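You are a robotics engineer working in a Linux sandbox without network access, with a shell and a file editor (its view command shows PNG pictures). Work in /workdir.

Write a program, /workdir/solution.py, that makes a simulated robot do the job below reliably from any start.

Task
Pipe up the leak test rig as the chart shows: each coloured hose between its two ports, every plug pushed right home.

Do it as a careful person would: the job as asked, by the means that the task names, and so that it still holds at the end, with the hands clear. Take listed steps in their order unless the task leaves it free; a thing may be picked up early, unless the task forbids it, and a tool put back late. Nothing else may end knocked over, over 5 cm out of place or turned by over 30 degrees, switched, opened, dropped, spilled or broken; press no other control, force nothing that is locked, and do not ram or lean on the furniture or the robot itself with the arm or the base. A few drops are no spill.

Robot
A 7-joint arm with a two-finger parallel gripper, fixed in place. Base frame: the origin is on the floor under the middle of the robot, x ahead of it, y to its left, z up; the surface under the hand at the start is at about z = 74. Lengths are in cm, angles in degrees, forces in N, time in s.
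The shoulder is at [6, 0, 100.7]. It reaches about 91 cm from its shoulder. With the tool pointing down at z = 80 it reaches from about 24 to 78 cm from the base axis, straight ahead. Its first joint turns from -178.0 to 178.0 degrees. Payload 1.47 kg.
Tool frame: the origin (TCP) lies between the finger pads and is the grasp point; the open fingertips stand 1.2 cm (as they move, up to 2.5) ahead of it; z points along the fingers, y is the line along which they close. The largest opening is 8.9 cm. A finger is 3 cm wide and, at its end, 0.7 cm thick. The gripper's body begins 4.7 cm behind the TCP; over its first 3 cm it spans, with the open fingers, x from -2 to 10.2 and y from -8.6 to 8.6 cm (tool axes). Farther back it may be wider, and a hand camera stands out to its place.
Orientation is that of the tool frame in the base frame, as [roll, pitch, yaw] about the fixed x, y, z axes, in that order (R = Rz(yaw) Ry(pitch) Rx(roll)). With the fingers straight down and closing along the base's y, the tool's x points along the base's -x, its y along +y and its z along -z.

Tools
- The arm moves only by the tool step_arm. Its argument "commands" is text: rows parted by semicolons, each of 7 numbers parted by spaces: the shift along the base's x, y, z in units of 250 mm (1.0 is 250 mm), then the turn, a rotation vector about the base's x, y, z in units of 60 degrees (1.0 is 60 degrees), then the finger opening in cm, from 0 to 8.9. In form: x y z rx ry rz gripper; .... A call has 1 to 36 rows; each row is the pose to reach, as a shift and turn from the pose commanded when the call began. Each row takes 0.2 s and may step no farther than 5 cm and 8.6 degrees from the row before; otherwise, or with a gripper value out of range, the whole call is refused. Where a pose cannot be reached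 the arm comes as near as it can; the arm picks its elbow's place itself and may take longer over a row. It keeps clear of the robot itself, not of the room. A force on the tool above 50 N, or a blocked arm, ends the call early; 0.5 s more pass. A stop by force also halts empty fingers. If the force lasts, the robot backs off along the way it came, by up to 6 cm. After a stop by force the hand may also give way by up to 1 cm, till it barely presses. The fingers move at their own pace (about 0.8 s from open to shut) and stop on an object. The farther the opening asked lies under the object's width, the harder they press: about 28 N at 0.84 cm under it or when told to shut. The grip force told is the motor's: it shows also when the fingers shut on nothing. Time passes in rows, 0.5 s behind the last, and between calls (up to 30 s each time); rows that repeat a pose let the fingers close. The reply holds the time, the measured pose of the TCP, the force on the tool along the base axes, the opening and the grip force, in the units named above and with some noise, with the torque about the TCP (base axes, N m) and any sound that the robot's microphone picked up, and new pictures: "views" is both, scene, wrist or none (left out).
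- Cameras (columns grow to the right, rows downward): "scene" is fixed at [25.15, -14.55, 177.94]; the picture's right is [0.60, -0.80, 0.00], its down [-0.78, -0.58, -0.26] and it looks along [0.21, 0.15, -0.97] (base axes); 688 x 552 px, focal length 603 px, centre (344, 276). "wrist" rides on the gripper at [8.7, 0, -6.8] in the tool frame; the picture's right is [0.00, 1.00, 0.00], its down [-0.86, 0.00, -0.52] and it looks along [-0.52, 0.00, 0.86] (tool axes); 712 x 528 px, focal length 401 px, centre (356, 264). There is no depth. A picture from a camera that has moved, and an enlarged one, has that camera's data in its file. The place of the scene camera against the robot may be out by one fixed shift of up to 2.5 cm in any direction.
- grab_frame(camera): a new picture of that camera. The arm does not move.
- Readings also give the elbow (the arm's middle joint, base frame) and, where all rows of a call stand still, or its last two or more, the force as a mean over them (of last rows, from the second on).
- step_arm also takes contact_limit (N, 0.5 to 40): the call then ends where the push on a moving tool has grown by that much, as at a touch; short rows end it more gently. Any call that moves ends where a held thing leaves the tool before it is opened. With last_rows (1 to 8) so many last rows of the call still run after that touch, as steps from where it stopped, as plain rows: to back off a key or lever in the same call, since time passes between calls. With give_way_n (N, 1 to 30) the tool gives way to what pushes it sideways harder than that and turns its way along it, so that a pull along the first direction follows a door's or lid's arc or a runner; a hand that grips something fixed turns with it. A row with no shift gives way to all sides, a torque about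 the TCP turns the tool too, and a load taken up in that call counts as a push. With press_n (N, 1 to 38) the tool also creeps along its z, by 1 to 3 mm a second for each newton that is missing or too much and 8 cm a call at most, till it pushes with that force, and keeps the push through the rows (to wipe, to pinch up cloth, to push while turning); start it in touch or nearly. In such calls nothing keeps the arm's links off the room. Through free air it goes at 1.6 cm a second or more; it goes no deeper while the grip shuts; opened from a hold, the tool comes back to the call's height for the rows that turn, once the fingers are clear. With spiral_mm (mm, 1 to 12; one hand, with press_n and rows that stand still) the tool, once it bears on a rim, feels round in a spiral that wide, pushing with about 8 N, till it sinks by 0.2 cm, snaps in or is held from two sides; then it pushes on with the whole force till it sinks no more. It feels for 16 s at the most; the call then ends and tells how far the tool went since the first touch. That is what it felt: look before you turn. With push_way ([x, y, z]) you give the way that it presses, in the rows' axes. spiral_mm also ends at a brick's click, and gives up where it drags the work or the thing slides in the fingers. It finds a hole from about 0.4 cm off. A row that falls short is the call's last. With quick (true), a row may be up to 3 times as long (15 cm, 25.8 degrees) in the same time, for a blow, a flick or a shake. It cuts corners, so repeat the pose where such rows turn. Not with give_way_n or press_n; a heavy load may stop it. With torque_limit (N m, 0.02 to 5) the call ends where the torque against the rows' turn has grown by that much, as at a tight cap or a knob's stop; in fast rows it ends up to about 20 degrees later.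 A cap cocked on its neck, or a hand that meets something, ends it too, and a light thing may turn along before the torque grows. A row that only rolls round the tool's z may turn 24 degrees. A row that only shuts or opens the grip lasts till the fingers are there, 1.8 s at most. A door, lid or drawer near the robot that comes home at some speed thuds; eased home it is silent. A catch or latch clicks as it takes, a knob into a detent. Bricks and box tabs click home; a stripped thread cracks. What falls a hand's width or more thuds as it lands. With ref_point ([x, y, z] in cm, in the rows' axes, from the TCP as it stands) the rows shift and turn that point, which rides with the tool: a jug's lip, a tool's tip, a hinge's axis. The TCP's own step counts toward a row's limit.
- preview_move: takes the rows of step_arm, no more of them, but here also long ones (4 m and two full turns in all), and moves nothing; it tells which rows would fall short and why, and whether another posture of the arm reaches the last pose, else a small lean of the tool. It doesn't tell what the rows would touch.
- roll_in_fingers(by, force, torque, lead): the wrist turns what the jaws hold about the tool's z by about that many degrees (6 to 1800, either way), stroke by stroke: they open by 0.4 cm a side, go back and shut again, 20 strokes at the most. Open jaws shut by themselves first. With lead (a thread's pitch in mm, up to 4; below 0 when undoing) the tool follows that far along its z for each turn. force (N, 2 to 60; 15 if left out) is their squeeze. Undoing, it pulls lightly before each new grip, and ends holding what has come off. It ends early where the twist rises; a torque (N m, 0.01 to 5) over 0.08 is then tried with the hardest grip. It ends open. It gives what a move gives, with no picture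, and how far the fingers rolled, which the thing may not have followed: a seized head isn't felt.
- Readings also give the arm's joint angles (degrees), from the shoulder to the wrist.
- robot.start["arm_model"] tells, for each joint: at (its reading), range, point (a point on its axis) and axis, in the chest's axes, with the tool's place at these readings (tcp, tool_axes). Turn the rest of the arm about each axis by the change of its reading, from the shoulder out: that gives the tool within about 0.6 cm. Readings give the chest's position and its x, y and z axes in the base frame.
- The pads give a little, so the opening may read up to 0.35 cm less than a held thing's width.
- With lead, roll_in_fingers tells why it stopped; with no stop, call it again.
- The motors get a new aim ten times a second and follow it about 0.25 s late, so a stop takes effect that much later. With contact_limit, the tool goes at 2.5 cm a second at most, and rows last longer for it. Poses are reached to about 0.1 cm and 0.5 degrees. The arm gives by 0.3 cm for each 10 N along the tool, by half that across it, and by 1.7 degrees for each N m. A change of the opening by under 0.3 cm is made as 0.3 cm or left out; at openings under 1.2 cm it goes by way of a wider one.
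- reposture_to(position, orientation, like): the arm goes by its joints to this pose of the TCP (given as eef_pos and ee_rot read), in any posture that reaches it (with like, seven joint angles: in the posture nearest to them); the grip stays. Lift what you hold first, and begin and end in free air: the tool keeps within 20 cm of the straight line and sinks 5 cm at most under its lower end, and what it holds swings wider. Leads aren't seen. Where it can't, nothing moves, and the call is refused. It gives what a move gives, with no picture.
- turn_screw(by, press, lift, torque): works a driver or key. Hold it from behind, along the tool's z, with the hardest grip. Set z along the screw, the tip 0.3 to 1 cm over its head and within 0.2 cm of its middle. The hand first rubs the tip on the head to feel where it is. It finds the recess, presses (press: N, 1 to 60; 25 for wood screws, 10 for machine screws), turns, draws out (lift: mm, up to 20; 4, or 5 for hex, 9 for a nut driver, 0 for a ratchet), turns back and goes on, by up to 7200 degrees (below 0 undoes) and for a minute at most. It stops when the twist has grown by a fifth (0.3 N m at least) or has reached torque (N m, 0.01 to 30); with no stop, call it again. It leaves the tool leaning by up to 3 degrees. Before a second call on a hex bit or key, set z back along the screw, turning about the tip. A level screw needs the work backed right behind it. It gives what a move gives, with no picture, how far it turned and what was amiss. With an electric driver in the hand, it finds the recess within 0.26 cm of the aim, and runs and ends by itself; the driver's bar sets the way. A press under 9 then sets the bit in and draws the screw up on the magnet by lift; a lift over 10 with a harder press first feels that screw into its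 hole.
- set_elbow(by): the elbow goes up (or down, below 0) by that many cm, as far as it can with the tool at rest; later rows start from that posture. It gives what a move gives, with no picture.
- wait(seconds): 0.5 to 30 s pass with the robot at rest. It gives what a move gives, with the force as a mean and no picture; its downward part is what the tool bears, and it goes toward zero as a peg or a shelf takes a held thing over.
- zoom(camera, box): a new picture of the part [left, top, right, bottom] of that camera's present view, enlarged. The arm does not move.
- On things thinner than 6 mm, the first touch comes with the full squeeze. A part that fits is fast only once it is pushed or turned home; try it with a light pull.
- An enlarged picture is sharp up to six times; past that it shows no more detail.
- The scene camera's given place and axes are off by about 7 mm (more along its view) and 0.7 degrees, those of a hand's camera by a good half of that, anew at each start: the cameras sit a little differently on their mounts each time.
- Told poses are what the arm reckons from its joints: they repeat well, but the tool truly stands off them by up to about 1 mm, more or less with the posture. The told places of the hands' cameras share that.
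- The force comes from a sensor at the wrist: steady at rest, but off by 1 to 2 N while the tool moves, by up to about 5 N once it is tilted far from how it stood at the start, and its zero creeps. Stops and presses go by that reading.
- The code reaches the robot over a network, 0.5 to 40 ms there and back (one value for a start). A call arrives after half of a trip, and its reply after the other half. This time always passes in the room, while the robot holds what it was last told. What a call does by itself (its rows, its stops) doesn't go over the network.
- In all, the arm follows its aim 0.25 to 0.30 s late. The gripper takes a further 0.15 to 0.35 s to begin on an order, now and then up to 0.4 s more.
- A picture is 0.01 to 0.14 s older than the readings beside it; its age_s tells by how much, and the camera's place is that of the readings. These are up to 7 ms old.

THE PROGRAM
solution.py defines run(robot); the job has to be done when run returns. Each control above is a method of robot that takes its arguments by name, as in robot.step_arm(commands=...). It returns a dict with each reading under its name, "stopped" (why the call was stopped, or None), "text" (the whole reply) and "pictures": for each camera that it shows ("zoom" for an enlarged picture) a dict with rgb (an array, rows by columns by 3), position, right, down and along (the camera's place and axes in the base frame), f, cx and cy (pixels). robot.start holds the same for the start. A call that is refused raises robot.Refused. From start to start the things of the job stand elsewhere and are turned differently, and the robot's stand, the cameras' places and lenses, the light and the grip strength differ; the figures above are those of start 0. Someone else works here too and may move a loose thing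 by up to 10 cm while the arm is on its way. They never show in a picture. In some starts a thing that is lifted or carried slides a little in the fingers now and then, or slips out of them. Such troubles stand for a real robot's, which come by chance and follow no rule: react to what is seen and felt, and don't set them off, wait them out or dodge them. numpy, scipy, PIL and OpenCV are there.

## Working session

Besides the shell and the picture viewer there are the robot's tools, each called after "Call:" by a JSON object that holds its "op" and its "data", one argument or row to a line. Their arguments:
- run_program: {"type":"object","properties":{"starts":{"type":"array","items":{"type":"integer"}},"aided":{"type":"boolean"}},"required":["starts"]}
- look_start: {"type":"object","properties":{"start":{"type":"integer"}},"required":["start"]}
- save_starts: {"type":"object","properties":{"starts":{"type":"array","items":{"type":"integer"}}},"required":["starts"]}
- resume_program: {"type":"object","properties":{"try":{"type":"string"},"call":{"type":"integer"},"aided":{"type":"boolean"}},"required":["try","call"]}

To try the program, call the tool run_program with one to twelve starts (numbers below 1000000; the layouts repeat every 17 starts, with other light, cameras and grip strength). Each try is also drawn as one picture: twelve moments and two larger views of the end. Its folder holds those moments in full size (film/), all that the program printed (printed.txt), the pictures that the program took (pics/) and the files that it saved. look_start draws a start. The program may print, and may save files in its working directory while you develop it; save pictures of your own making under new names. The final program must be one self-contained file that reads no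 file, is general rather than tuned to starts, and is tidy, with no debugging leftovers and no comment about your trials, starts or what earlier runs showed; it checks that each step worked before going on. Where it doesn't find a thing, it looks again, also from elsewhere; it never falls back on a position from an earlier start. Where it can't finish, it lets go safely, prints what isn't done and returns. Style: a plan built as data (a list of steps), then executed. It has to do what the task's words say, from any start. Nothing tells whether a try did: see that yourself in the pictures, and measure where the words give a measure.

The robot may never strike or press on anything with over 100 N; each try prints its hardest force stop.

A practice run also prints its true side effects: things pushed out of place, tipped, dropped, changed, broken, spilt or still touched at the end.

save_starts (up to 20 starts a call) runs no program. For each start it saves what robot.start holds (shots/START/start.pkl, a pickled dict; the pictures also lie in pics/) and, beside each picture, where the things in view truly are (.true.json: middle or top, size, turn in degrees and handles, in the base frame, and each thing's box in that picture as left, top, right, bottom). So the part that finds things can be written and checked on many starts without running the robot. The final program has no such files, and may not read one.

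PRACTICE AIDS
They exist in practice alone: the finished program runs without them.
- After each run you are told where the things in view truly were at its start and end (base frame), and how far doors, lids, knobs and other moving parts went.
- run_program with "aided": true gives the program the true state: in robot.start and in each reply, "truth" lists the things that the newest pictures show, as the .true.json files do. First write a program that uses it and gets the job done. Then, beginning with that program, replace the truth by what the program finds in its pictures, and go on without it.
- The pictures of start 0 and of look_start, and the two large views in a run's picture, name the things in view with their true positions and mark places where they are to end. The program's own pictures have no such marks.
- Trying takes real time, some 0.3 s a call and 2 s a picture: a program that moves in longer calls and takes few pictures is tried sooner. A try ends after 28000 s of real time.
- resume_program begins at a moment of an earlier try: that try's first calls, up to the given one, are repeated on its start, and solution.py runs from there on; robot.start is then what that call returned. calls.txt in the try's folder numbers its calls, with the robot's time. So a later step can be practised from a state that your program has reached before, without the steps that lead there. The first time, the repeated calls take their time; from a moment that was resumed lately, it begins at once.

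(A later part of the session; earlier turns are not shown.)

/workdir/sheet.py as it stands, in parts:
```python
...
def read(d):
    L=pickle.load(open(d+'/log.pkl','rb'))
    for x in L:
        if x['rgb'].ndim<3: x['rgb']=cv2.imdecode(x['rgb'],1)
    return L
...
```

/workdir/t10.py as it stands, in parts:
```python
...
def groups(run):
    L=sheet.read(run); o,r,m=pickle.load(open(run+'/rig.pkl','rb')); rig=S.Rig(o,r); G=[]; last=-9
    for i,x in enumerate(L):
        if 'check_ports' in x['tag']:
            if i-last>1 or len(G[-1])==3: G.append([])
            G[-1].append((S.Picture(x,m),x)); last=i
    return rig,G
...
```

View /workdir/my/sheet.png

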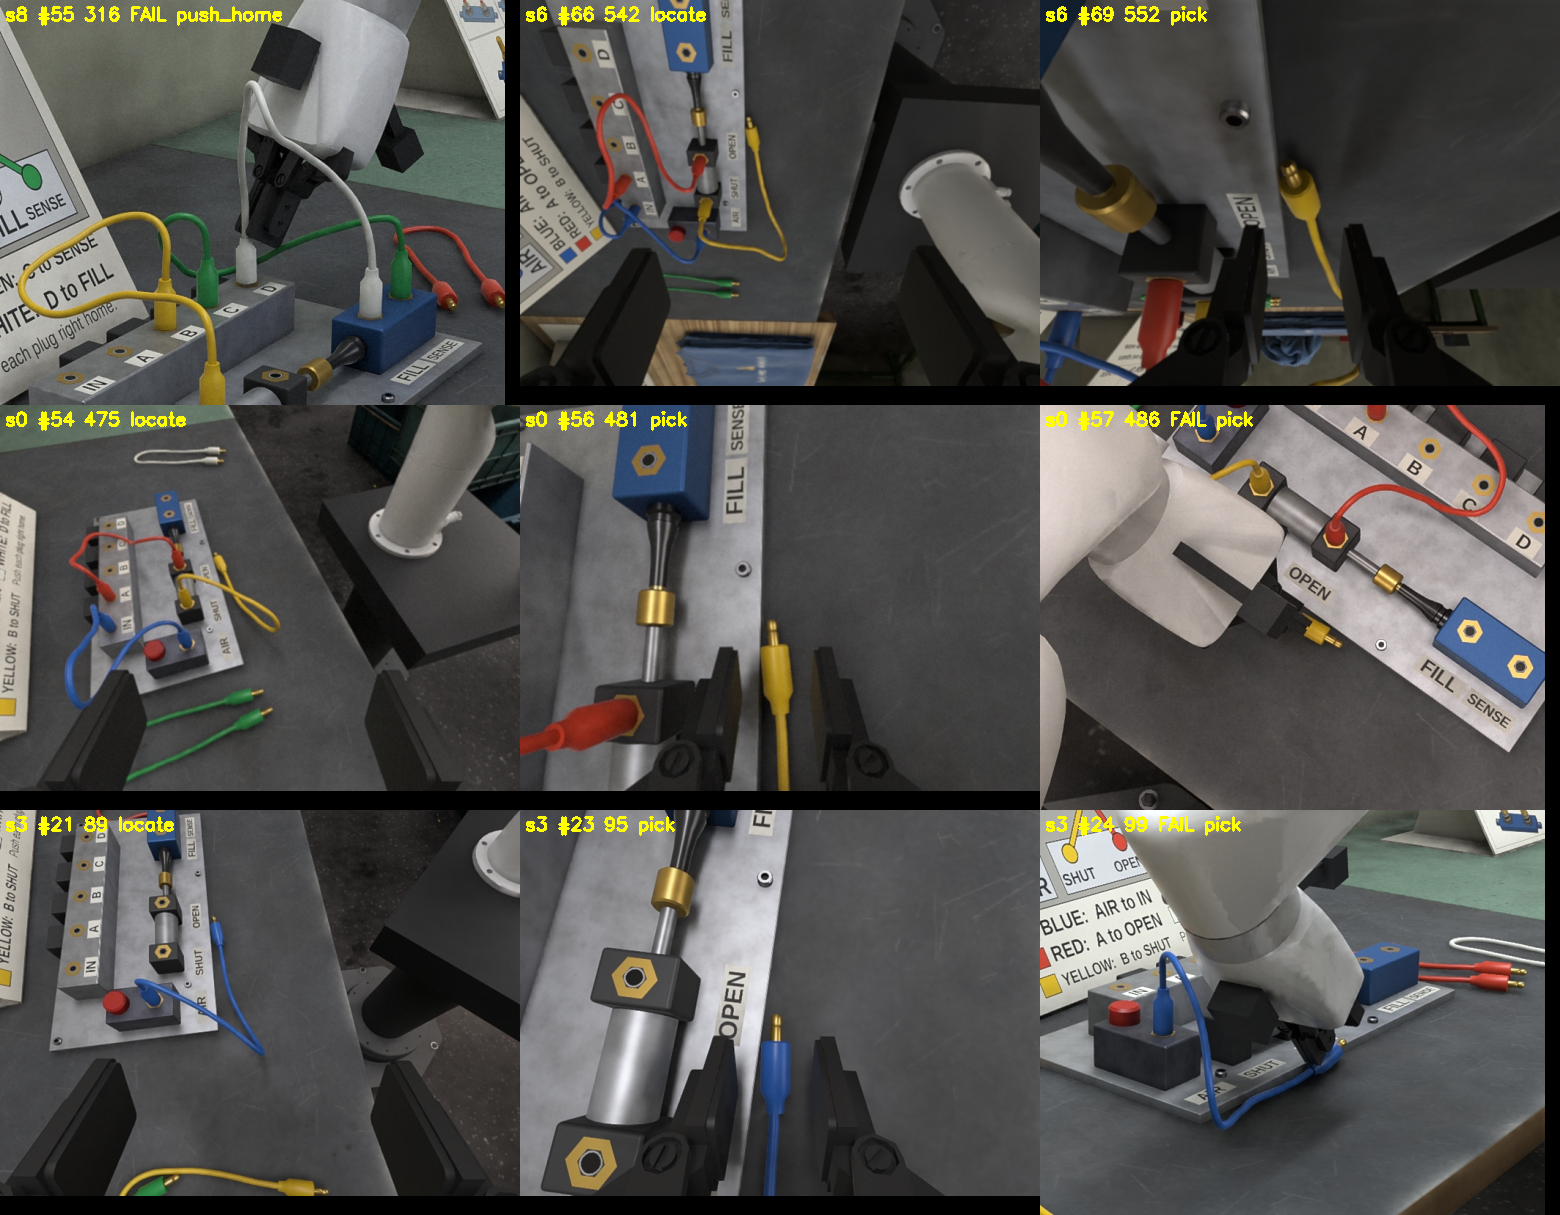

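```bash
cd /workdir; python - <<'E'
import re,glob,numpy as np
Z=[];F=[]
for run in glob.glob('runs/02[45]_*'):
    T=open(run+'/trace.txt').read().split('\n')
    for i,l in enumerate(T):
        if l.startswith('< locate'):
            for g in re.finditer(r'\[(\S+) (\S+) (\S+)\] az\S+ dip(\S+) s(\S+) err\[(\S+) (\S+) (\S+)\] yaw\S+ tilt\d+/(\d+)',l):
                Z.append([float(x) for x in g.groups()])
Z=np.array(Z); k=(Z[:,8]>=86)&(Z[:,2]-Z[:,7]<0.85)&(Z[:,4]>.9)
print(k.sum(),'est z',np.percentile(Z[k,2],[2,25,50,75,98]),'dip',np.percentile(Z[k,3],[2,25,50,75,98]))
k=(Z[:,8]<86)&(Z[:,8]>40)&(Z[:,4]>.85)&(abs(Z[:,7])<1); print(k.sum(),'tilted err z',np.percentile(Z[k,7],[2,25,50,75,98]).round(2))
E
cat ed.py
```

```text
155 est z [0.7  0.85 0.9  0.9  1.1 ] dip [-1.    0.    0.    1.    4.92]
54 tilted err z [-0.11  0.04  0.11  0.16  0.33]
class Ed:
    def __init__(s,f): s.f='/workdir/'+f; s.t=open(s.f).read()
    def sub(s,a,b):
        assert s.t.count(a)>=1,a
        s.t=s.t.replace(a,b,1); return s
    def between(s,a,b,new):
        i=s.t.index(a); j=s.t.index(b,i) if b else len(s.t)
        s.t=s.t[:i]+new+s.t[j:]; return s
    def save(s): open(s.f,'w').write(s.t)
```

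```bash
cd /workdir; ls; wc -l src/*.py; cat src/a_base.py
```

```text
__pycache__
ba0.py
col.py
dev.py
ed.py
exp.py
exp2.py
g.py
load.py
my
pics
prof.py
runs
seg.py
sheet.py
shots
solution.py
spy.py
src
start0
t1.py
t10.py
t11.py
t12.py
t13.py
t14.py
t15.py
t16.py
t17.py
t18.py
t19.py
t2.py
t20.py
t21.py
t22.py
t3.py
t4.py
t5.py
t6.py
t7.py
t8.py
t9.py
tr.sh
  338 src/a_base.py
   87 src/b_rig.py
  204 src/c_plug.py
  223 src/d_room.py
  612 src/e_job.py
 1464 total
"""Pipes up the leak test rig: five hoses, ten push-in plugs."""
import itertools
from collections import Counter

import cv2
import numpy as np
from scipy import ndimage
from scipy.optimize import least_squares
from scipy.spatial import cKDTree
from scipy.spatial.transform import Rotation, Slerp

UP = np.array([0.0, 0.0, 1.0])

# The rig in its own frame: u to the right, v to the back, w above the table; port B is at u = v = 0.
PORTS = {
    "IN": (-10.0, 0.0, 4.7), "A": (-5.0, 0.0, 4.7), "B": (0.0, 0.0, 4.7),
    "C": (5.0, 0.0, 4.7), "D": (10.0, 0.0, 4.7),
    "AIR": (-14.8, -8.8, 4.3), "SHUT": (-8.8, -9.8, 4.3), "OPEN": (-1.8, -9.8, 4.3),
    "FILL": (10.5, -9.8, 4.3), "SENSE": (15.0, -9.8, 4.3),
}
NOMINAL_TABLE = 74.0

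# The rig's chart: each hose with its front and its back port.
CHART = [("blue", "AIR", "IN"), ("red", "OPEN", "A"), ("yellow", "SHUT", "B"),
         ("green", "SENSE", "C"), ("white", "FILL", "D")]
COLOURS = [colour for colour, _, _ in CHART]
HOSE_LENGTH = 36.0
# Hue, its spread and the least saturation.
HUES = {"blue": (218, 14, 0.42), "green": (136, 24, 0.44), "red": (6, 11, 0.46),
        "yellow": (47.5, 6, 0.58), "brass": (40, 12, 0.38)}

# A plug along its axis, from its middle towards its tip.
TIP, FACE, PINCH, SHOULDER = 2.4, 0.9, -0.9, -1.5
BODY_RADIUS, STEM_RADIUS = 0.75, 0.28

# The hand in the tool frame.
LENS = np.array([8.7, 0.0, -6.8])
LENS_AXIS = np.array([-0.5155, 0.0, 0.8569])


class Trouble(Exception):
    """A step did not work out."""


def unit(v):
    v = np.asarray(v, float)
    return v / np.linalg.norm(v)


def heading(degrees):
    return np.array([np.cos(np.radians(degrees)), np.sin(np.radians(degrees)), 0.0])


def azimuth(v):
    return np.degrees(np.arctan2(v[1], v[0]))


def wrap(degrees):
    return (degrees + 180.0) % 360.0 - 180.0


def ramp(x, zero, one):
    return np.clip((x - zero) / (one - zero), 0, 1)


def sample(layer, pixels, outside=0.0):
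    return ndimage.map_coordinates(layer, [pixels[..., 1], pixels[..., 0]], order=1, cval=outside)


def turn_between(a, b):
    return np.degrees(Rotation.from_matrix(b @ a.T).magnitude())


def hand_frame(side, tilt=0.0):
    """Tool axes with the camera towards azimuth `side`; `tilt` swings the fingers that way."""
    h, a = heading(side), np.radians(tilt)
    z = h * np.sin(a) - UP * np.cos(a)
    x = h * np.cos(a) + UP * np.sin(a)
    return np.column_stack([x, np.cross(z, x), z])


def viewpoint(target, side, tilt, distance):
    """The tool pose whose camera looks at `target`."""
    R = hand_frame(side, tilt)
    return target - R @ (LENS + LENS_AXIS * distance), R


class Kinematics:
    def __init__(self, start):
        model = start["arm_model"]
        self.zero = np.array(model["at"], float)
        self.limits = np.array(model["range"], float)
        self.chest = np.array(start["chest position"], float)
        self.points = np.array(model["point"], float) + self.chest
        self.axes = np.array([unit(a) for a in model["axis"]])
        self.skews = [np.cross(np.eye(3), a) for a in self.axes]
        self.tcp = np.array(model["tcp"], float) + self.chest
        self.tool = Rotation.from_matrix(np.array(model["tool_axes"], float).T).as_matrix()
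        self.shoulder = self.points[0]

    def forward(self, q):
        """Tool position and axes, and each joint's point and axis."""
        R, t, points, axes = np.eye(3), np.zeros(3), [], []
        for angle, p, a, K in zip(np.radians(q - self.zero), self.points, self.axes, self.skews):
            points.append(R @ p + t)
            axes.append(R @ a)
            E = np.eye(3) + np.sin(angle) * K + (1 - np.cos(angle)) * K @ K
            t, R = t + R @ (p - E @ p), R @ E
        return R @ self.tcp + t, R @ self.tool, np.array(points), np.array(axes)

    def solve(self, p, R, seed):
        """Joint angles near `seed` with the elbow high, or None."""
        q = np.array(seed, float)
        low, high = self.limits[:, 0] + 3, self.limits[:, 1] - 3
        low[3], high[3] = 25.0, 153.0
        for i in range(45):
            x, Rq, points, axes = self.forward(q)
            error = np.r_[p - x, 20 * cv2.Rodrigues(R @ Rq.T)[0].ravel()]
            J = np.vstack([np.cross(axes, x - points).T, 20 * axes.T])
            free = ~(((q <= low) & (J.T @ error < 0)) | ((q >= high) & (J.T @ error > 0)))
            J = J * free
            inverse = J.T @ np.linalg.inv(J @ J.T + 0.5 * np.eye(6))
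            pull = np.zeros(7)
            pull[2] = -0.4 * np.radians(q[2]) * (i < 20)
            step = np.degrees(inverse @ (error - J @ pull) + pull)
            largest = np.abs(step).max()
            q = np.clip(q + step * min(1.0, 25.0 / (largest + 1e-9)), low, high)
            if largest < 0.05:
                break
        return q if np.linalg.norm(error) < 0.15 and abs(q[2]) < 50 else None

    def wrist(self, p, R):
        """About where the wrist is for this tool pose, from the shoulder."""
        return p - 24.7 * R[:, 2] - self.shoulder

    def posture(self, p, R, near=None):
        """An upright posture for this tool pose, or None if it is out of reach."""
        wrist = self.wrist(p, R)
        if not 32 < np.linalg.norm(wrist) < 71 or np.linalg.norm(wrist[:2]) < 19:
            return None
        bearing = azimuth(wrist)
        roll = -wrap(azimuth(R[:, 1]) + 90 - bearing)
        rolls = [roll] if abs(roll) < 140 else [roll, -roll]
        found = [self.solve(p, R, [bearing, 10, 0, 105, 0, 70, np.clip(r, -165, 165)]) for r in rolls]
        found = [q for q in found if q is not None and q[1] > -55 and abs(q[2]) < 30 and abs(q[4]) < 110 and -25 < q[5] < 165]
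        ideal = np.zeros(7) if near is None else np.asarray(near)
        return min(found, key=lambda q: abs(q[2]) + 0.1 * abs(q[6] - ideal[6]), default=None)


def colour_cast(rgb):
    """The channel gains that the picture's grey things show."""
    sample = rgb[::4, ::4].reshape(-1, 3).astype(np.float32)
    top = sample.max(axis=1)
    greys = sample[(top - sample.min(axis=1) < 0.24 * top) & (top > 45) & (top < 235)]
    if len(greys) < 500:
        return np.ones(3, np.float32)
    return np.median(greys / greys.mean(axis=1, keepdims=True), axis=0)


class Picture:
    """A picture with its camera; `mount` corrects the camera's told place."""

    def __init__(self, data, mount=np.zeros(6), cast=None):
        self.cast = colour_cast(data["rgb"]) if cast is None else cast
        self.image = cv2.GaussianBlur(data["rgb"].astype(np.float32) / self.cast, (0, 0), 0.6)
        self.size = np.array(self.image.shape[1::-1])
        self.layers = {}
        self.f = float(data["f"])
        self.centre = np.array([data["cx"], data["cy"]], float) - 0.5
        self.told = np.array(data["position"], float), np.column_stack([data["right"], data["down"], data["along"]])
        self.set_mount(mount)

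    def set_mount(self, mount):
        position, axes = self.told
        self.position = position + axes @ mount[:3]
        self.axes = axes @ cv2.Rodrigues(np.array(mount[3:6], float))[0]

    def project(self, points):
        local = (points - self.position) @ self.axes
        return self.centre + self.f * local[..., :2] / np.maximum(local[..., 2:], 1e-3)

    def rays(self, pixels):
        flat = (np.asarray(pixels, float) - self.centre) / self.f
        return flat @ self.axes[:, :2].T + self.axes[:, 2]

    def on_level(self, pixels, z):
        rays = self.rays(pixels)
        return self.position + rays * (z - self.position[2]) / np.minimum(rays[..., 2:], -1e-3)

    def shows(self, points, margin=0):
        uv = self.project(points)
        return np.all((uv >= margin) & (uv <= self.size - 1 - margin), axis=-1)

    def share(self, colour):
        """How far each pixel has this colour, 0 to 1."""
        if colour not in self.layers:
            hue, saturation, value = cv2.split(cv2.cvtColor(self.image, cv2.COLOR_RGB2HSV))
            if colour == "white":
                dull = value[(saturation < 0.2) & (value > 40)]
                table = np.percentile(dull, 25) if dull.size else 80.0
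                layer = ramp(saturation, 0.24, 0.16) * ramp(value, 1.4 * table, 1.8 * table)
            else:
                middle, width, least = HUES[colour]
                layer = ramp(np.abs(wrap(hue - middle)), 1.4 * width, width)
                layer *= ramp(saturation, least - 0.1, least) * ramp(value, 22, 40)
            self.layers[colour] = layer
        return self.layers[colour]

    def hoses(self):
        """How far each pixel has the colour of any hose."""
        if "hoses" not in self.layers:
            self.layers["hoses"] = np.max([self.share(colour) for colour in COLOURS], axis=0)
        return self.layers["hoses"]

    def strands(self, colour, scale):
        """The thin things of this colour, a little widened; `scale` is in pixels for each cm."""
        def disc(width):
            return cv2.getStructuringElement(cv2.MORPH_ELLIPSE, (int(width * scale) | 1,) * 2)
        mask = (self.share(colour) > 0.5).astype(np.uint8)
        broad = cv2.dilate(cv2.morphologyEx(mask, cv2.MORPH_OPEN, disc(2.0)), disc(1.0))
        thin = cv2.morphologyEx(mask & (1 - broad), cv2.MORPH_OPEN, disc(0.25))
        return cv2.dilate(thin, disc(0.4)).astype(np.float32)

    def contrast(self, colour):
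        """A layer that drops where a thing of this colour ends."""
        if ("contrast", colour) not in self.layers:
            r, g, b = cv2.split(self.image)
            warm = np.minimum(r, 1.3 * g) - b
            layer = {"blue": b - r, "green": g - np.maximum(r, b), "red": r - g, "yellow": warm, "brass": warm,
                     "white": np.minimum(np.minimum(r, g), b) - 0.5 * np.abs(r - b)}[colour]
            self.layers["contrast", colour] = np.sqrt(np.maximum(layer, 0) + 25)
        return self.layers["contrast", colour]


class Arm:
    """Moves and pictures, with the last reading kept."""

    def __init__(self, robot):
        self.robot = robot
        self.kin = Kinematics(robot.start)
        self.mount = np.zeros(6)
        self.cast = None
        self.jaws = 8.9
        self.heard = ""
        self.take(robot.start)

    def take(self, reply):
        self.reading = reply
        self.p = np.array(reply["eef_pos"], float)
        self.R = Rotation.from_euler("xyz", reply["ee_rot"], degrees=True).as_matrix()
        self.q = np.array(reply["joint angles"], float)
        self.force = np.array(reply["wrist_force"], float)
        self.opening = float(reply["opening"])
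        self.heard += str(reply.get("heard") or "")
        return reply

    def send(self, poses, **options):
        """One call with a row for each (position, axes)."""
        rows = []
        for p, R in poses:
            turn = Rotation.from_matrix(R @ self.R.T).as_rotvec(degrees=True)
            rows.append(" ".join(f"{v:.5f}" for v in (*(p - self.p) / 25, *turn / 60, self.jaws)))
        try:
            return self.take(self.robot.step_arm(commands="; ".join(rows), **options))
        except self.robot.Refused as refusal:
            raise Trouble(f"a move was refused: {refusal}")

    def move(self, *targets, step=4.5, turn=8.0, settle=0, **options):
        """Straight lines through the target poses; returns whether the last was reached."""
        poses, (p0, R0) = [], (self.p, self.R)
        for p, R in targets:
            spin = Rotation.from_matrix(R @ R0.T).as_rotvec()
            n = int(np.ceil(max(np.linalg.norm(p - p0) / step, np.degrees(np.linalg.norm(spin)) / turn, 1e-3)))
            poses += [(p0 + (p - p0) * k / n, Rotation.from_rotvec(spin * k / n).as_matrix() @ R0)
                      for k in range(1, n + 1)]
            p0, R0 = p, R
        poses += poses[-1:] * settle
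        for first in range(0, len(poses), 36):
            chunk = poses[first:first + 36]
            self.send(chunk, **options)
            if self.reading["stopped"] or np.linalg.norm(self.p - chunk[-1][0]) > 0.45:
                return False
        return turn_between(self.R, R0) < 3

    def swing(self, q, pose=None, splits=2):
        """By the joints to this posture, whose tool pose may be given exactly."""
        p, R = pose or self.kin.forward(q)[:2]
        angles = Rotation.from_matrix(R).as_euler("xyz", degrees=True)
        try:
            self.take(self.robot.reposture_to(position=p.tolist(), orientation=angles.tolist(), like=q.tolist()))
        except self.robot.Refused:
            if not splits:
                raise Trouble("the arm cannot get there")
            self.swing((self.q + q) / 2, None, splits - 1)
            self.swing(q, pose, splits - 1)

    def glide(self, point, *targets, step=3.5, ease=0):
        """Takes a point of the tool along straight lines, turning the way round that the joints allow.

        The pace rises and falls over `ease` rows, so that a hanging hose does not swing."""
        q0, p0, R0 = self.q, self.p, self.R
        places, turns = [p0 + R0 @ point], [R0]
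        for p, R in targets:
            q = self.kin.posture(p, R, q0)
            if q is None:
                raise Trouble("out of reach")
            slack = [Rotation.from_matrix(S @ self.kin.forward(k)[1].T).as_rotvec() for S, k in ((R0, q0), (R, q))]
            for t in np.linspace(0, 1, 21)[1:]:
                tool, axes, joints, _ = self.kin.forward(q0 + t * (q - q0))
                S = Rotation.from_rotvec((1 - t) * slack[0] + t * slack[1]).as_matrix() @ axes
                place = (1 - t) * (p0 + R0 @ point) + t * (p + R @ point)
                wrist = joints[5] - self.kin.shoulder
                shifted = wrist + place - S @ point - tool
                overreach = max(np.linalg.norm(shifted) - max(np.linalg.norm(wrist) + 0.1, 63), 0)
                places.append(place - overreach * unit(shifted))
                turns.append(S)
            q0, p0, R0 = q, p, R
        rows = np.maximum(np.linalg.norm(np.diff(places, axis=0), axis=1) / step,
                          np.array(list(map(turn_between, turns, turns[1:]))) / 7.0)
        knots = np.r_[0, np.cumsum(rows + 1e-6)]
        pace = np.convolve(np.ones(int(np.ceil(knots[-1]))), np.ones(ease + 1))
        times = np.minimum(np.cumsum(pace) / pace.sum(), 1) * knots[-1]
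        axes = Slerp(knots, Rotation.from_matrix(turns))(times).as_matrix()
        path = np.column_stack([np.interp(times, knots, column) for column in np.transpose(places)])
        if not self.move(*zip(path - axes @ point, axes), step=4.9, turn=8.4) and not self.reading["stopped"]:
            self.swing(q0, (p0, R0))

    def set_jaws(self, opening):
        self.jaws = opening
        self.send([(self.p, self.R)])

    def picture(self):
        picture = Picture(self.robot.grab_frame(camera="wrist")["pictures"]["wrist"], self.mount)
        self.cast = picture.cast
        return picture

    def close_up(self, box):
        return Picture(self.robot.zoom(camera="wrist", box=box)["pictures"]["zoom"], self.mount, self.cast)
```

```bash
cd /workdir; cat src/c_plug.py
```

```text
class Plug:
    def __init__(self, colour, middle, axis, score=0.0):
        self.colour, self.middle, self.axis, self.score = colour, np.array(middle, float), unit(axis), score

    def at(self, along):
        return self.middle + along * self.axis


def probes(alongs, acrosses, body, brass):
    """Points beside a plug's axis, with the weight of its own colour and of brass there."""
    n = len(alongs) * len(acrosses)
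    return [(s, t, body / n, brass / n) for s in alongs for t in acrosses]


LIKENESS = np.array(
    probes([-1.3, -0.8, -0.3, 0.2, 0.6], [-0.52, 0, 0.52], 0.56, 0) + probes([-2.0, -2.8, -3.4], [0], 0.16, 0)
    + probes([-1.1, -0.3, 0.5], [-1.05, 1.05], -0.3, 0) + probes([-2.5, -3.1], [-0.75, 0.75], -0.16, 0)
    + probes([1.5, 1.8, 2.1], [0], 0, 0.28) + probes([1.55, 2.0], [-0.62, 0.62], -0.2, -0.1)
    + probes([2.9, 3.3], [0], -0.06, -0.14))


def likeness(picture, colour, middles, axes):
    """How much the picture looks like a plug at each of these poses, up to 1."""
    across = np.cross(axes, middles - picture.position)
    across /= np.linalg.norm(across, axis=-1, keepdims=True) + 1e-9
    points = middles[..., None, :] + LIKENESS[:, :1] * axes[..., None, :] + LIKENESS[:, 1:2] * across[..., None, :]
    pixels = picture.project(points)
    return (sample(picture.share(colour), pixels) @ LIKENESS[:, 2]
            + sample(picture.share("brass"), pixels) @ LIKENESS[:, 3])


def thick_spots(picture, colour, z):
    """Pixels amid patches of this colour that are about as wide as a plug."""
    mask = cv2.morphologyEx((picture.share(colour) > 0.5).astype(np.uint8), cv2.MORPH_CLOSE, np.ones((3, 3)))
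    radius = cv2.GaussianBlur(cv2.distanceTransform(mask, cv2.DIST_L2, 5), (0, 0), 1.2)
    rows, columns = np.nonzero((radius > 2) & (radius >= cv2.dilate(radius, np.ones((5, 5))) - 0.3))
    pixels = np.column_stack([columns, rows]).astype(float)
    scale = picture.f / ((picture.on_level(pixels, z) - picture.position) @ picture.axes[:, 2])
    size = radius[rows, columns] / scale
    near_brass = cv2.distanceTransform((picture.share("brass") < 0.5).astype(np.uint8), cv2.DIST_L2, 3)
    good = (size > 0.4) & (size < 1.5) & (near_brass[rows, columns] / scale < 3.5)
    spots = []
    for i in sorted(np.flatnonzero(good), key=lambda i: abs(size[i] - 0.75)):
        if len(spots) < 40 and all(np.linalg.norm(pixels[i] - other) > 0.6 * scale[i] for other in spots):
            spots.append(pixels[i])
    return spots


def outline(picture, middle, axis):
    """Points on a plug's outline as the camera sees it, their outward normals, and which are brass."""
    sight = unit(middle - picture.position)
    across = unit(np.cross(axis, sight))
    ahead = unit(axis - (axis @ sight) * sight)
    depth = np.cross(axis, across)
    rows = []
    for side in (-across, across):
        rows += [(s * axis + BODY_RADIUS * side, side, False) for s in np.linspace(SHOULDER + 0.2, FACE - 0.3, 6)]
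        rows += [(-1.7 * axis + 0.62 * side, unit(side - 0.65 * ahead), False), (-2.2 * axis + 0.455 * side, side, False)]
        rim = [FACE * axis + 0.5 * side + k * 0.41 * depth for k in (-1, 1)]
        rows += [(max(rim, key=lambda p: unit(middle + p - picture.position) @ ahead), ahead, False)] * 2
        rows += [(s * axis + STEM_RADIUS * side, side, True) for s in (1.35, 1.6)]
    for normal in (ahead, unit(ahead + 0.7 * across), unit(ahead - 0.7 * across)):
        rows.append(((TIP - STEM_RADIUS) * axis + STEM_RADIUS * normal, normal, True))
    points, normals, brass = map(np.array, zip(*rows))
    return middle + points, normals, brass


def find_edges(picture, plug, reach):
    """Near each outline point, the pixel where the plug's colour ends; and its normal and weight."""
    points, normals, brass = outline(picture, plug.middle, plug.axis)
    offsets = np.linspace(-reach, reach, 25)
    pixels = picture.project(points[:, None] + offsets[:, None] * normals[:, None])
    profile = np.where(brass[:, None], sample(picture.contrast("brass"), pixels, 5.0),
                       sample(picture.contrast(plug.colour), pixels, 5.0))
    drop = -ndimage.gaussian_filter1d(profile, 1.2, axis=1, order=1, mode="nearest")
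    drop = np.maximum(drop * np.exp(-0.5 * (offsets / reach) ** 2), 0)
    peak = np.where(drop > 0.6 * drop.max(axis=1, keepdims=True), drop, 0) + 1e-9
    shift = peak @ offsets / peak.sum(axis=1)
    edges = picture.project(points + shift[:, None] * normals)
    way = pixels[:, -1] - pixels[:, 0]
    way /= np.linalg.norm(way, axis=1, keepdims=True) + 1e-9
    fall = profile[:, :8].max(axis=1) - profile[:, -8:].min(axis=1)
    return edges, way, ramp(fall, 0.4, 2.0) * picture.shows(points, 4)


def fit_plug(guess, pictures, stiffness, reaches=(0.4, 0.25, 0.16)):
    """Fits a plug's outline to the pictures; `stiffness` holds its middle and axis to the guess."""
    def moved(x):
        return Plug(guess.colour, guess.middle + x[:3], guess.axis + x[3:])

    def misfit(x, found):
        trial, errors = moved(x), [x * stiffness, [10 * guess.axis @ x[3:]]]
        for picture, (edges, way, weight) in zip(pictures, found):
            points = outline(picture, trial.middle, trial.axis)[0]
            scale = picture.f / np.linalg.norm(trial.middle - picture.position)
            gap = np.sum((picture.project(points) - edges) * way, axis=1) / (0.5 + 0.012 * scale)
            errors.append(weight * np.sign(gap) * np.sqrt(2 * np.log1p(gap ** 2 / 2)))
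        return np.concatenate(errors)

    x = np.zeros(6)
    for reach in reaches:
        found = [find_edges(picture, moved(x), reach) for picture in pictures]
        x = least_squares(misfit, x, args=(found,), max_nfev=8, x_scale=0.1).x
    plug = moved(x)
    plug.score = float(np.mean([likeness(p, plug.colour, plug.middle, plug.axis) for p in pictures]))
    return plug


def follow_plug(plug, picture):
    """The plug as a nearer picture shows it; it may have been pushed a little along the ground."""
    stiffness = np.array([3, 3, 60, 3, 3, 100.0])
    stayed = fit_plug(plug, [picture], stiffness, (0.3, 0.16))
    if stayed.score > 0.8:
        return stayed
    steps, turns = np.arange(-2.7, 2.8, 0.3), np.arange(-40, 41, 8.0)
    shifts = np.array(list(itertools.product(steps, steps, [0.0])))[:, None]
    middles, axes = np.broadcast_arrays(plug.middle + shifts, Rotation.from_rotvec(np.outer(turns, UP), degrees=True).apply(plug.axis))
    scores = likeness(picture, plug.colour, middles, axes) - 0.04 * np.linalg.norm(shifts, axis=-1) - 0.001 * np.abs(turns)
    best = np.unravel_index(scores.argmax(), scores.shape)
    pushed = fit_plug(Plug(plug.colour, middles[best], axes[best]), [picture], stiffness, (0.3, 0.16))
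    return pushed if pushed.score > max(stayed.score + 0.15, 0.74) else stayed


def fit_held(picture, held, p, R):
    """How a plug sits between the pads of a hand at (p, R): it may have slid along them and yawed."""
    ahead, pinch = unit(held.axis * [1, 0, 1]), held.at(PINCH) * [1, 0, 1]
    guess = Plug(held.colour, p + R @ pinch, R @ ahead)
    best, best_support = None, -1.0
    for yaw in np.radians(np.arange(-18, 18.1, 1.0)):
        axis = guess.axis * np.cos(yaw) + R[:, 1] * np.sin(yaw)
        points, normals, brass = outline(picture, guess.middle - PINCH * axis, axis)
        slides = np.arange(-0.9, 1.2, 0.06)
        points = points + slides[:, None, None] * axis
        inner, outer = picture.project(points - 0.06 * normals), picture.project(points + 0.06 * normals)
        step = np.linalg.norm([sample(layer, inner) - sample(layer, outer) for layer in np.sqrt(cv2.split(picture.image))], axis=0)
        drop = np.where(brass, *(sample(picture.contrast(c), inner) - sample(picture.contrast(c), outer)
                                 for c in ("brass", held.colour)))
        weights = np.where(brass, 2.0, 1.0) * (1 + np.abs(normals @ axis))
        support = (np.minimum(step, 2.5) + np.clip(drop, -1, 2)) @ weights / weights.sum() - 0.25 * slides ** 2 - 1.5 * yaw ** 2
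        if support.max() > best_support:
            best_support, slide = support.max(), slides[support.argmax()]
            best = Plug(held.colour, pinch + (slide - PINCH) * axis @ R, axis @ R, best_support)
    return best


def standing_lift(pictures, colour, mouth):
    """How far above its seat a plug of this colour stands in a port, or None where there is none."""
    lifts, supports = np.arange(-0.4, 1.7, 0.1), []
    for picture in pictures:
        if picture.shows(mouth + np.outer((0, 5), UP), 8).all():
            points, normals, brass = outline(picture, mouth + FACE * UP, -UP)
            points, normals = points[~brass] + lifts[:, None, None] * UP, normals[~brass]
            inner, outer = (sample(picture.share(colour), picture.project(points + k * normals)) for k in (-0.18, 0.18))
            supports.append((inner - outer) @ (0.3 + np.abs(normals[:, 2])) / (0.3 + np.abs(normals[:, 2])).sum())
    if not supports:
        return 0.0
    support = np.mean(supports, axis=0)
    return None if support.max() < 0.2 else float(lifts[support.argmax()])


AXES = np.array([np.cos(np.radians(dip)) * heading(side) - np.sin(np.radians(dip)) * UP
                 for dip, gap in ((0, 12), (22, 15), (-22, 20), (45, 20), (68, 36), (88, 360))
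                 for side in range(0, 360, gap)])


def find_plugs(pictures, colour, room, least=0.62):
    """Loose plugs of this colour, likeliest first; one picture finds only those that lie flat on the table."""
    table, stereo = room.rig.table, len(pictures) > 1
    heights = np.array([0.75, 1.3, 2.0, 2.8, 3.6, 4.4, 5.2, 6.1, 7.0, 8.0, 9.2, 0.0, -1.0, -2.2, -3.5, -5.0])
    heights, axes = (heights, AXES) if stereo else (heights[:1], AXES[AXES[:, 2] == 0])
    guesses = []
    for picture in pictures:
        for pixel in thick_spots(picture, colour, table + 1.5):
            spots = np.array([picture.on_level(pixel, table + h) for h in heights])
            votes = sum(sample(other.share(colour), other.project(spots)) > 0.5 for other in pictures)
            spots = spots[(votes >= 1 + stereo) & room.may_hold_plug(spots)]
            if not len(spots):
                continue
            middles = spots[:, None, None] + np.array([-0.1, 0.35, 0.8])[:, None, None] * axes
            scores = np.mean([likeness(other, colour, middles, np.broadcast_to(axes, middles.shape))
                              for other in pictures], axis=0)
            scores -= 0.04 * np.abs(axes[:, 2]) + 0.01 * np.abs(spots[:, None, None, 2] - table - 0.75)
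            best = np.unravel_index(scores.argmax(), scores.shape)
            guesses.append(Plug(colour, middles[best], axes[best[2]], scores[best]))
    stiffness = np.array([1, 1, 1, 2, 2, 2] if stereo else [1, 1, 50, 2, 2, 100], float)
    fits = []
    for guess in sorted(guesses, key=lambda g: -g.score):
        if guess.score > least - 0.15 and len(fits) < 6 and all(np.linalg.norm(guess.at(-0.3) - p.at(-0.3)) > 1.3 for p in fits):
            fits.append(fit_plug(guess, pictures, stiffness))

    def merit(plug):
        gap = min(end[2] - room.floor_under(end) for end in (plug.at(TIP), plug.at(SHOULDER)))
        return plug.score - 0.06 * np.clip(gap - 1.2, 0, 4)

    def overlap(a, b):
        return any(np.linalg.norm(np.cross(b.at(-0.3) - p.position, unit(a.at(-0.3) - p.position))) < 1.0 for p in pictures)

    plugs = []
    for plug in sorted(fits, key=merit, reverse=True):
        if plug.score > least and room.may_hold_plug(plug.middle) and not any(overlap(plug, other) for other in plugs):
            plugs.append(plug)
    return [plug for plug in plugs[:2] if plug.score > plugs[0].score - 0.2]
```

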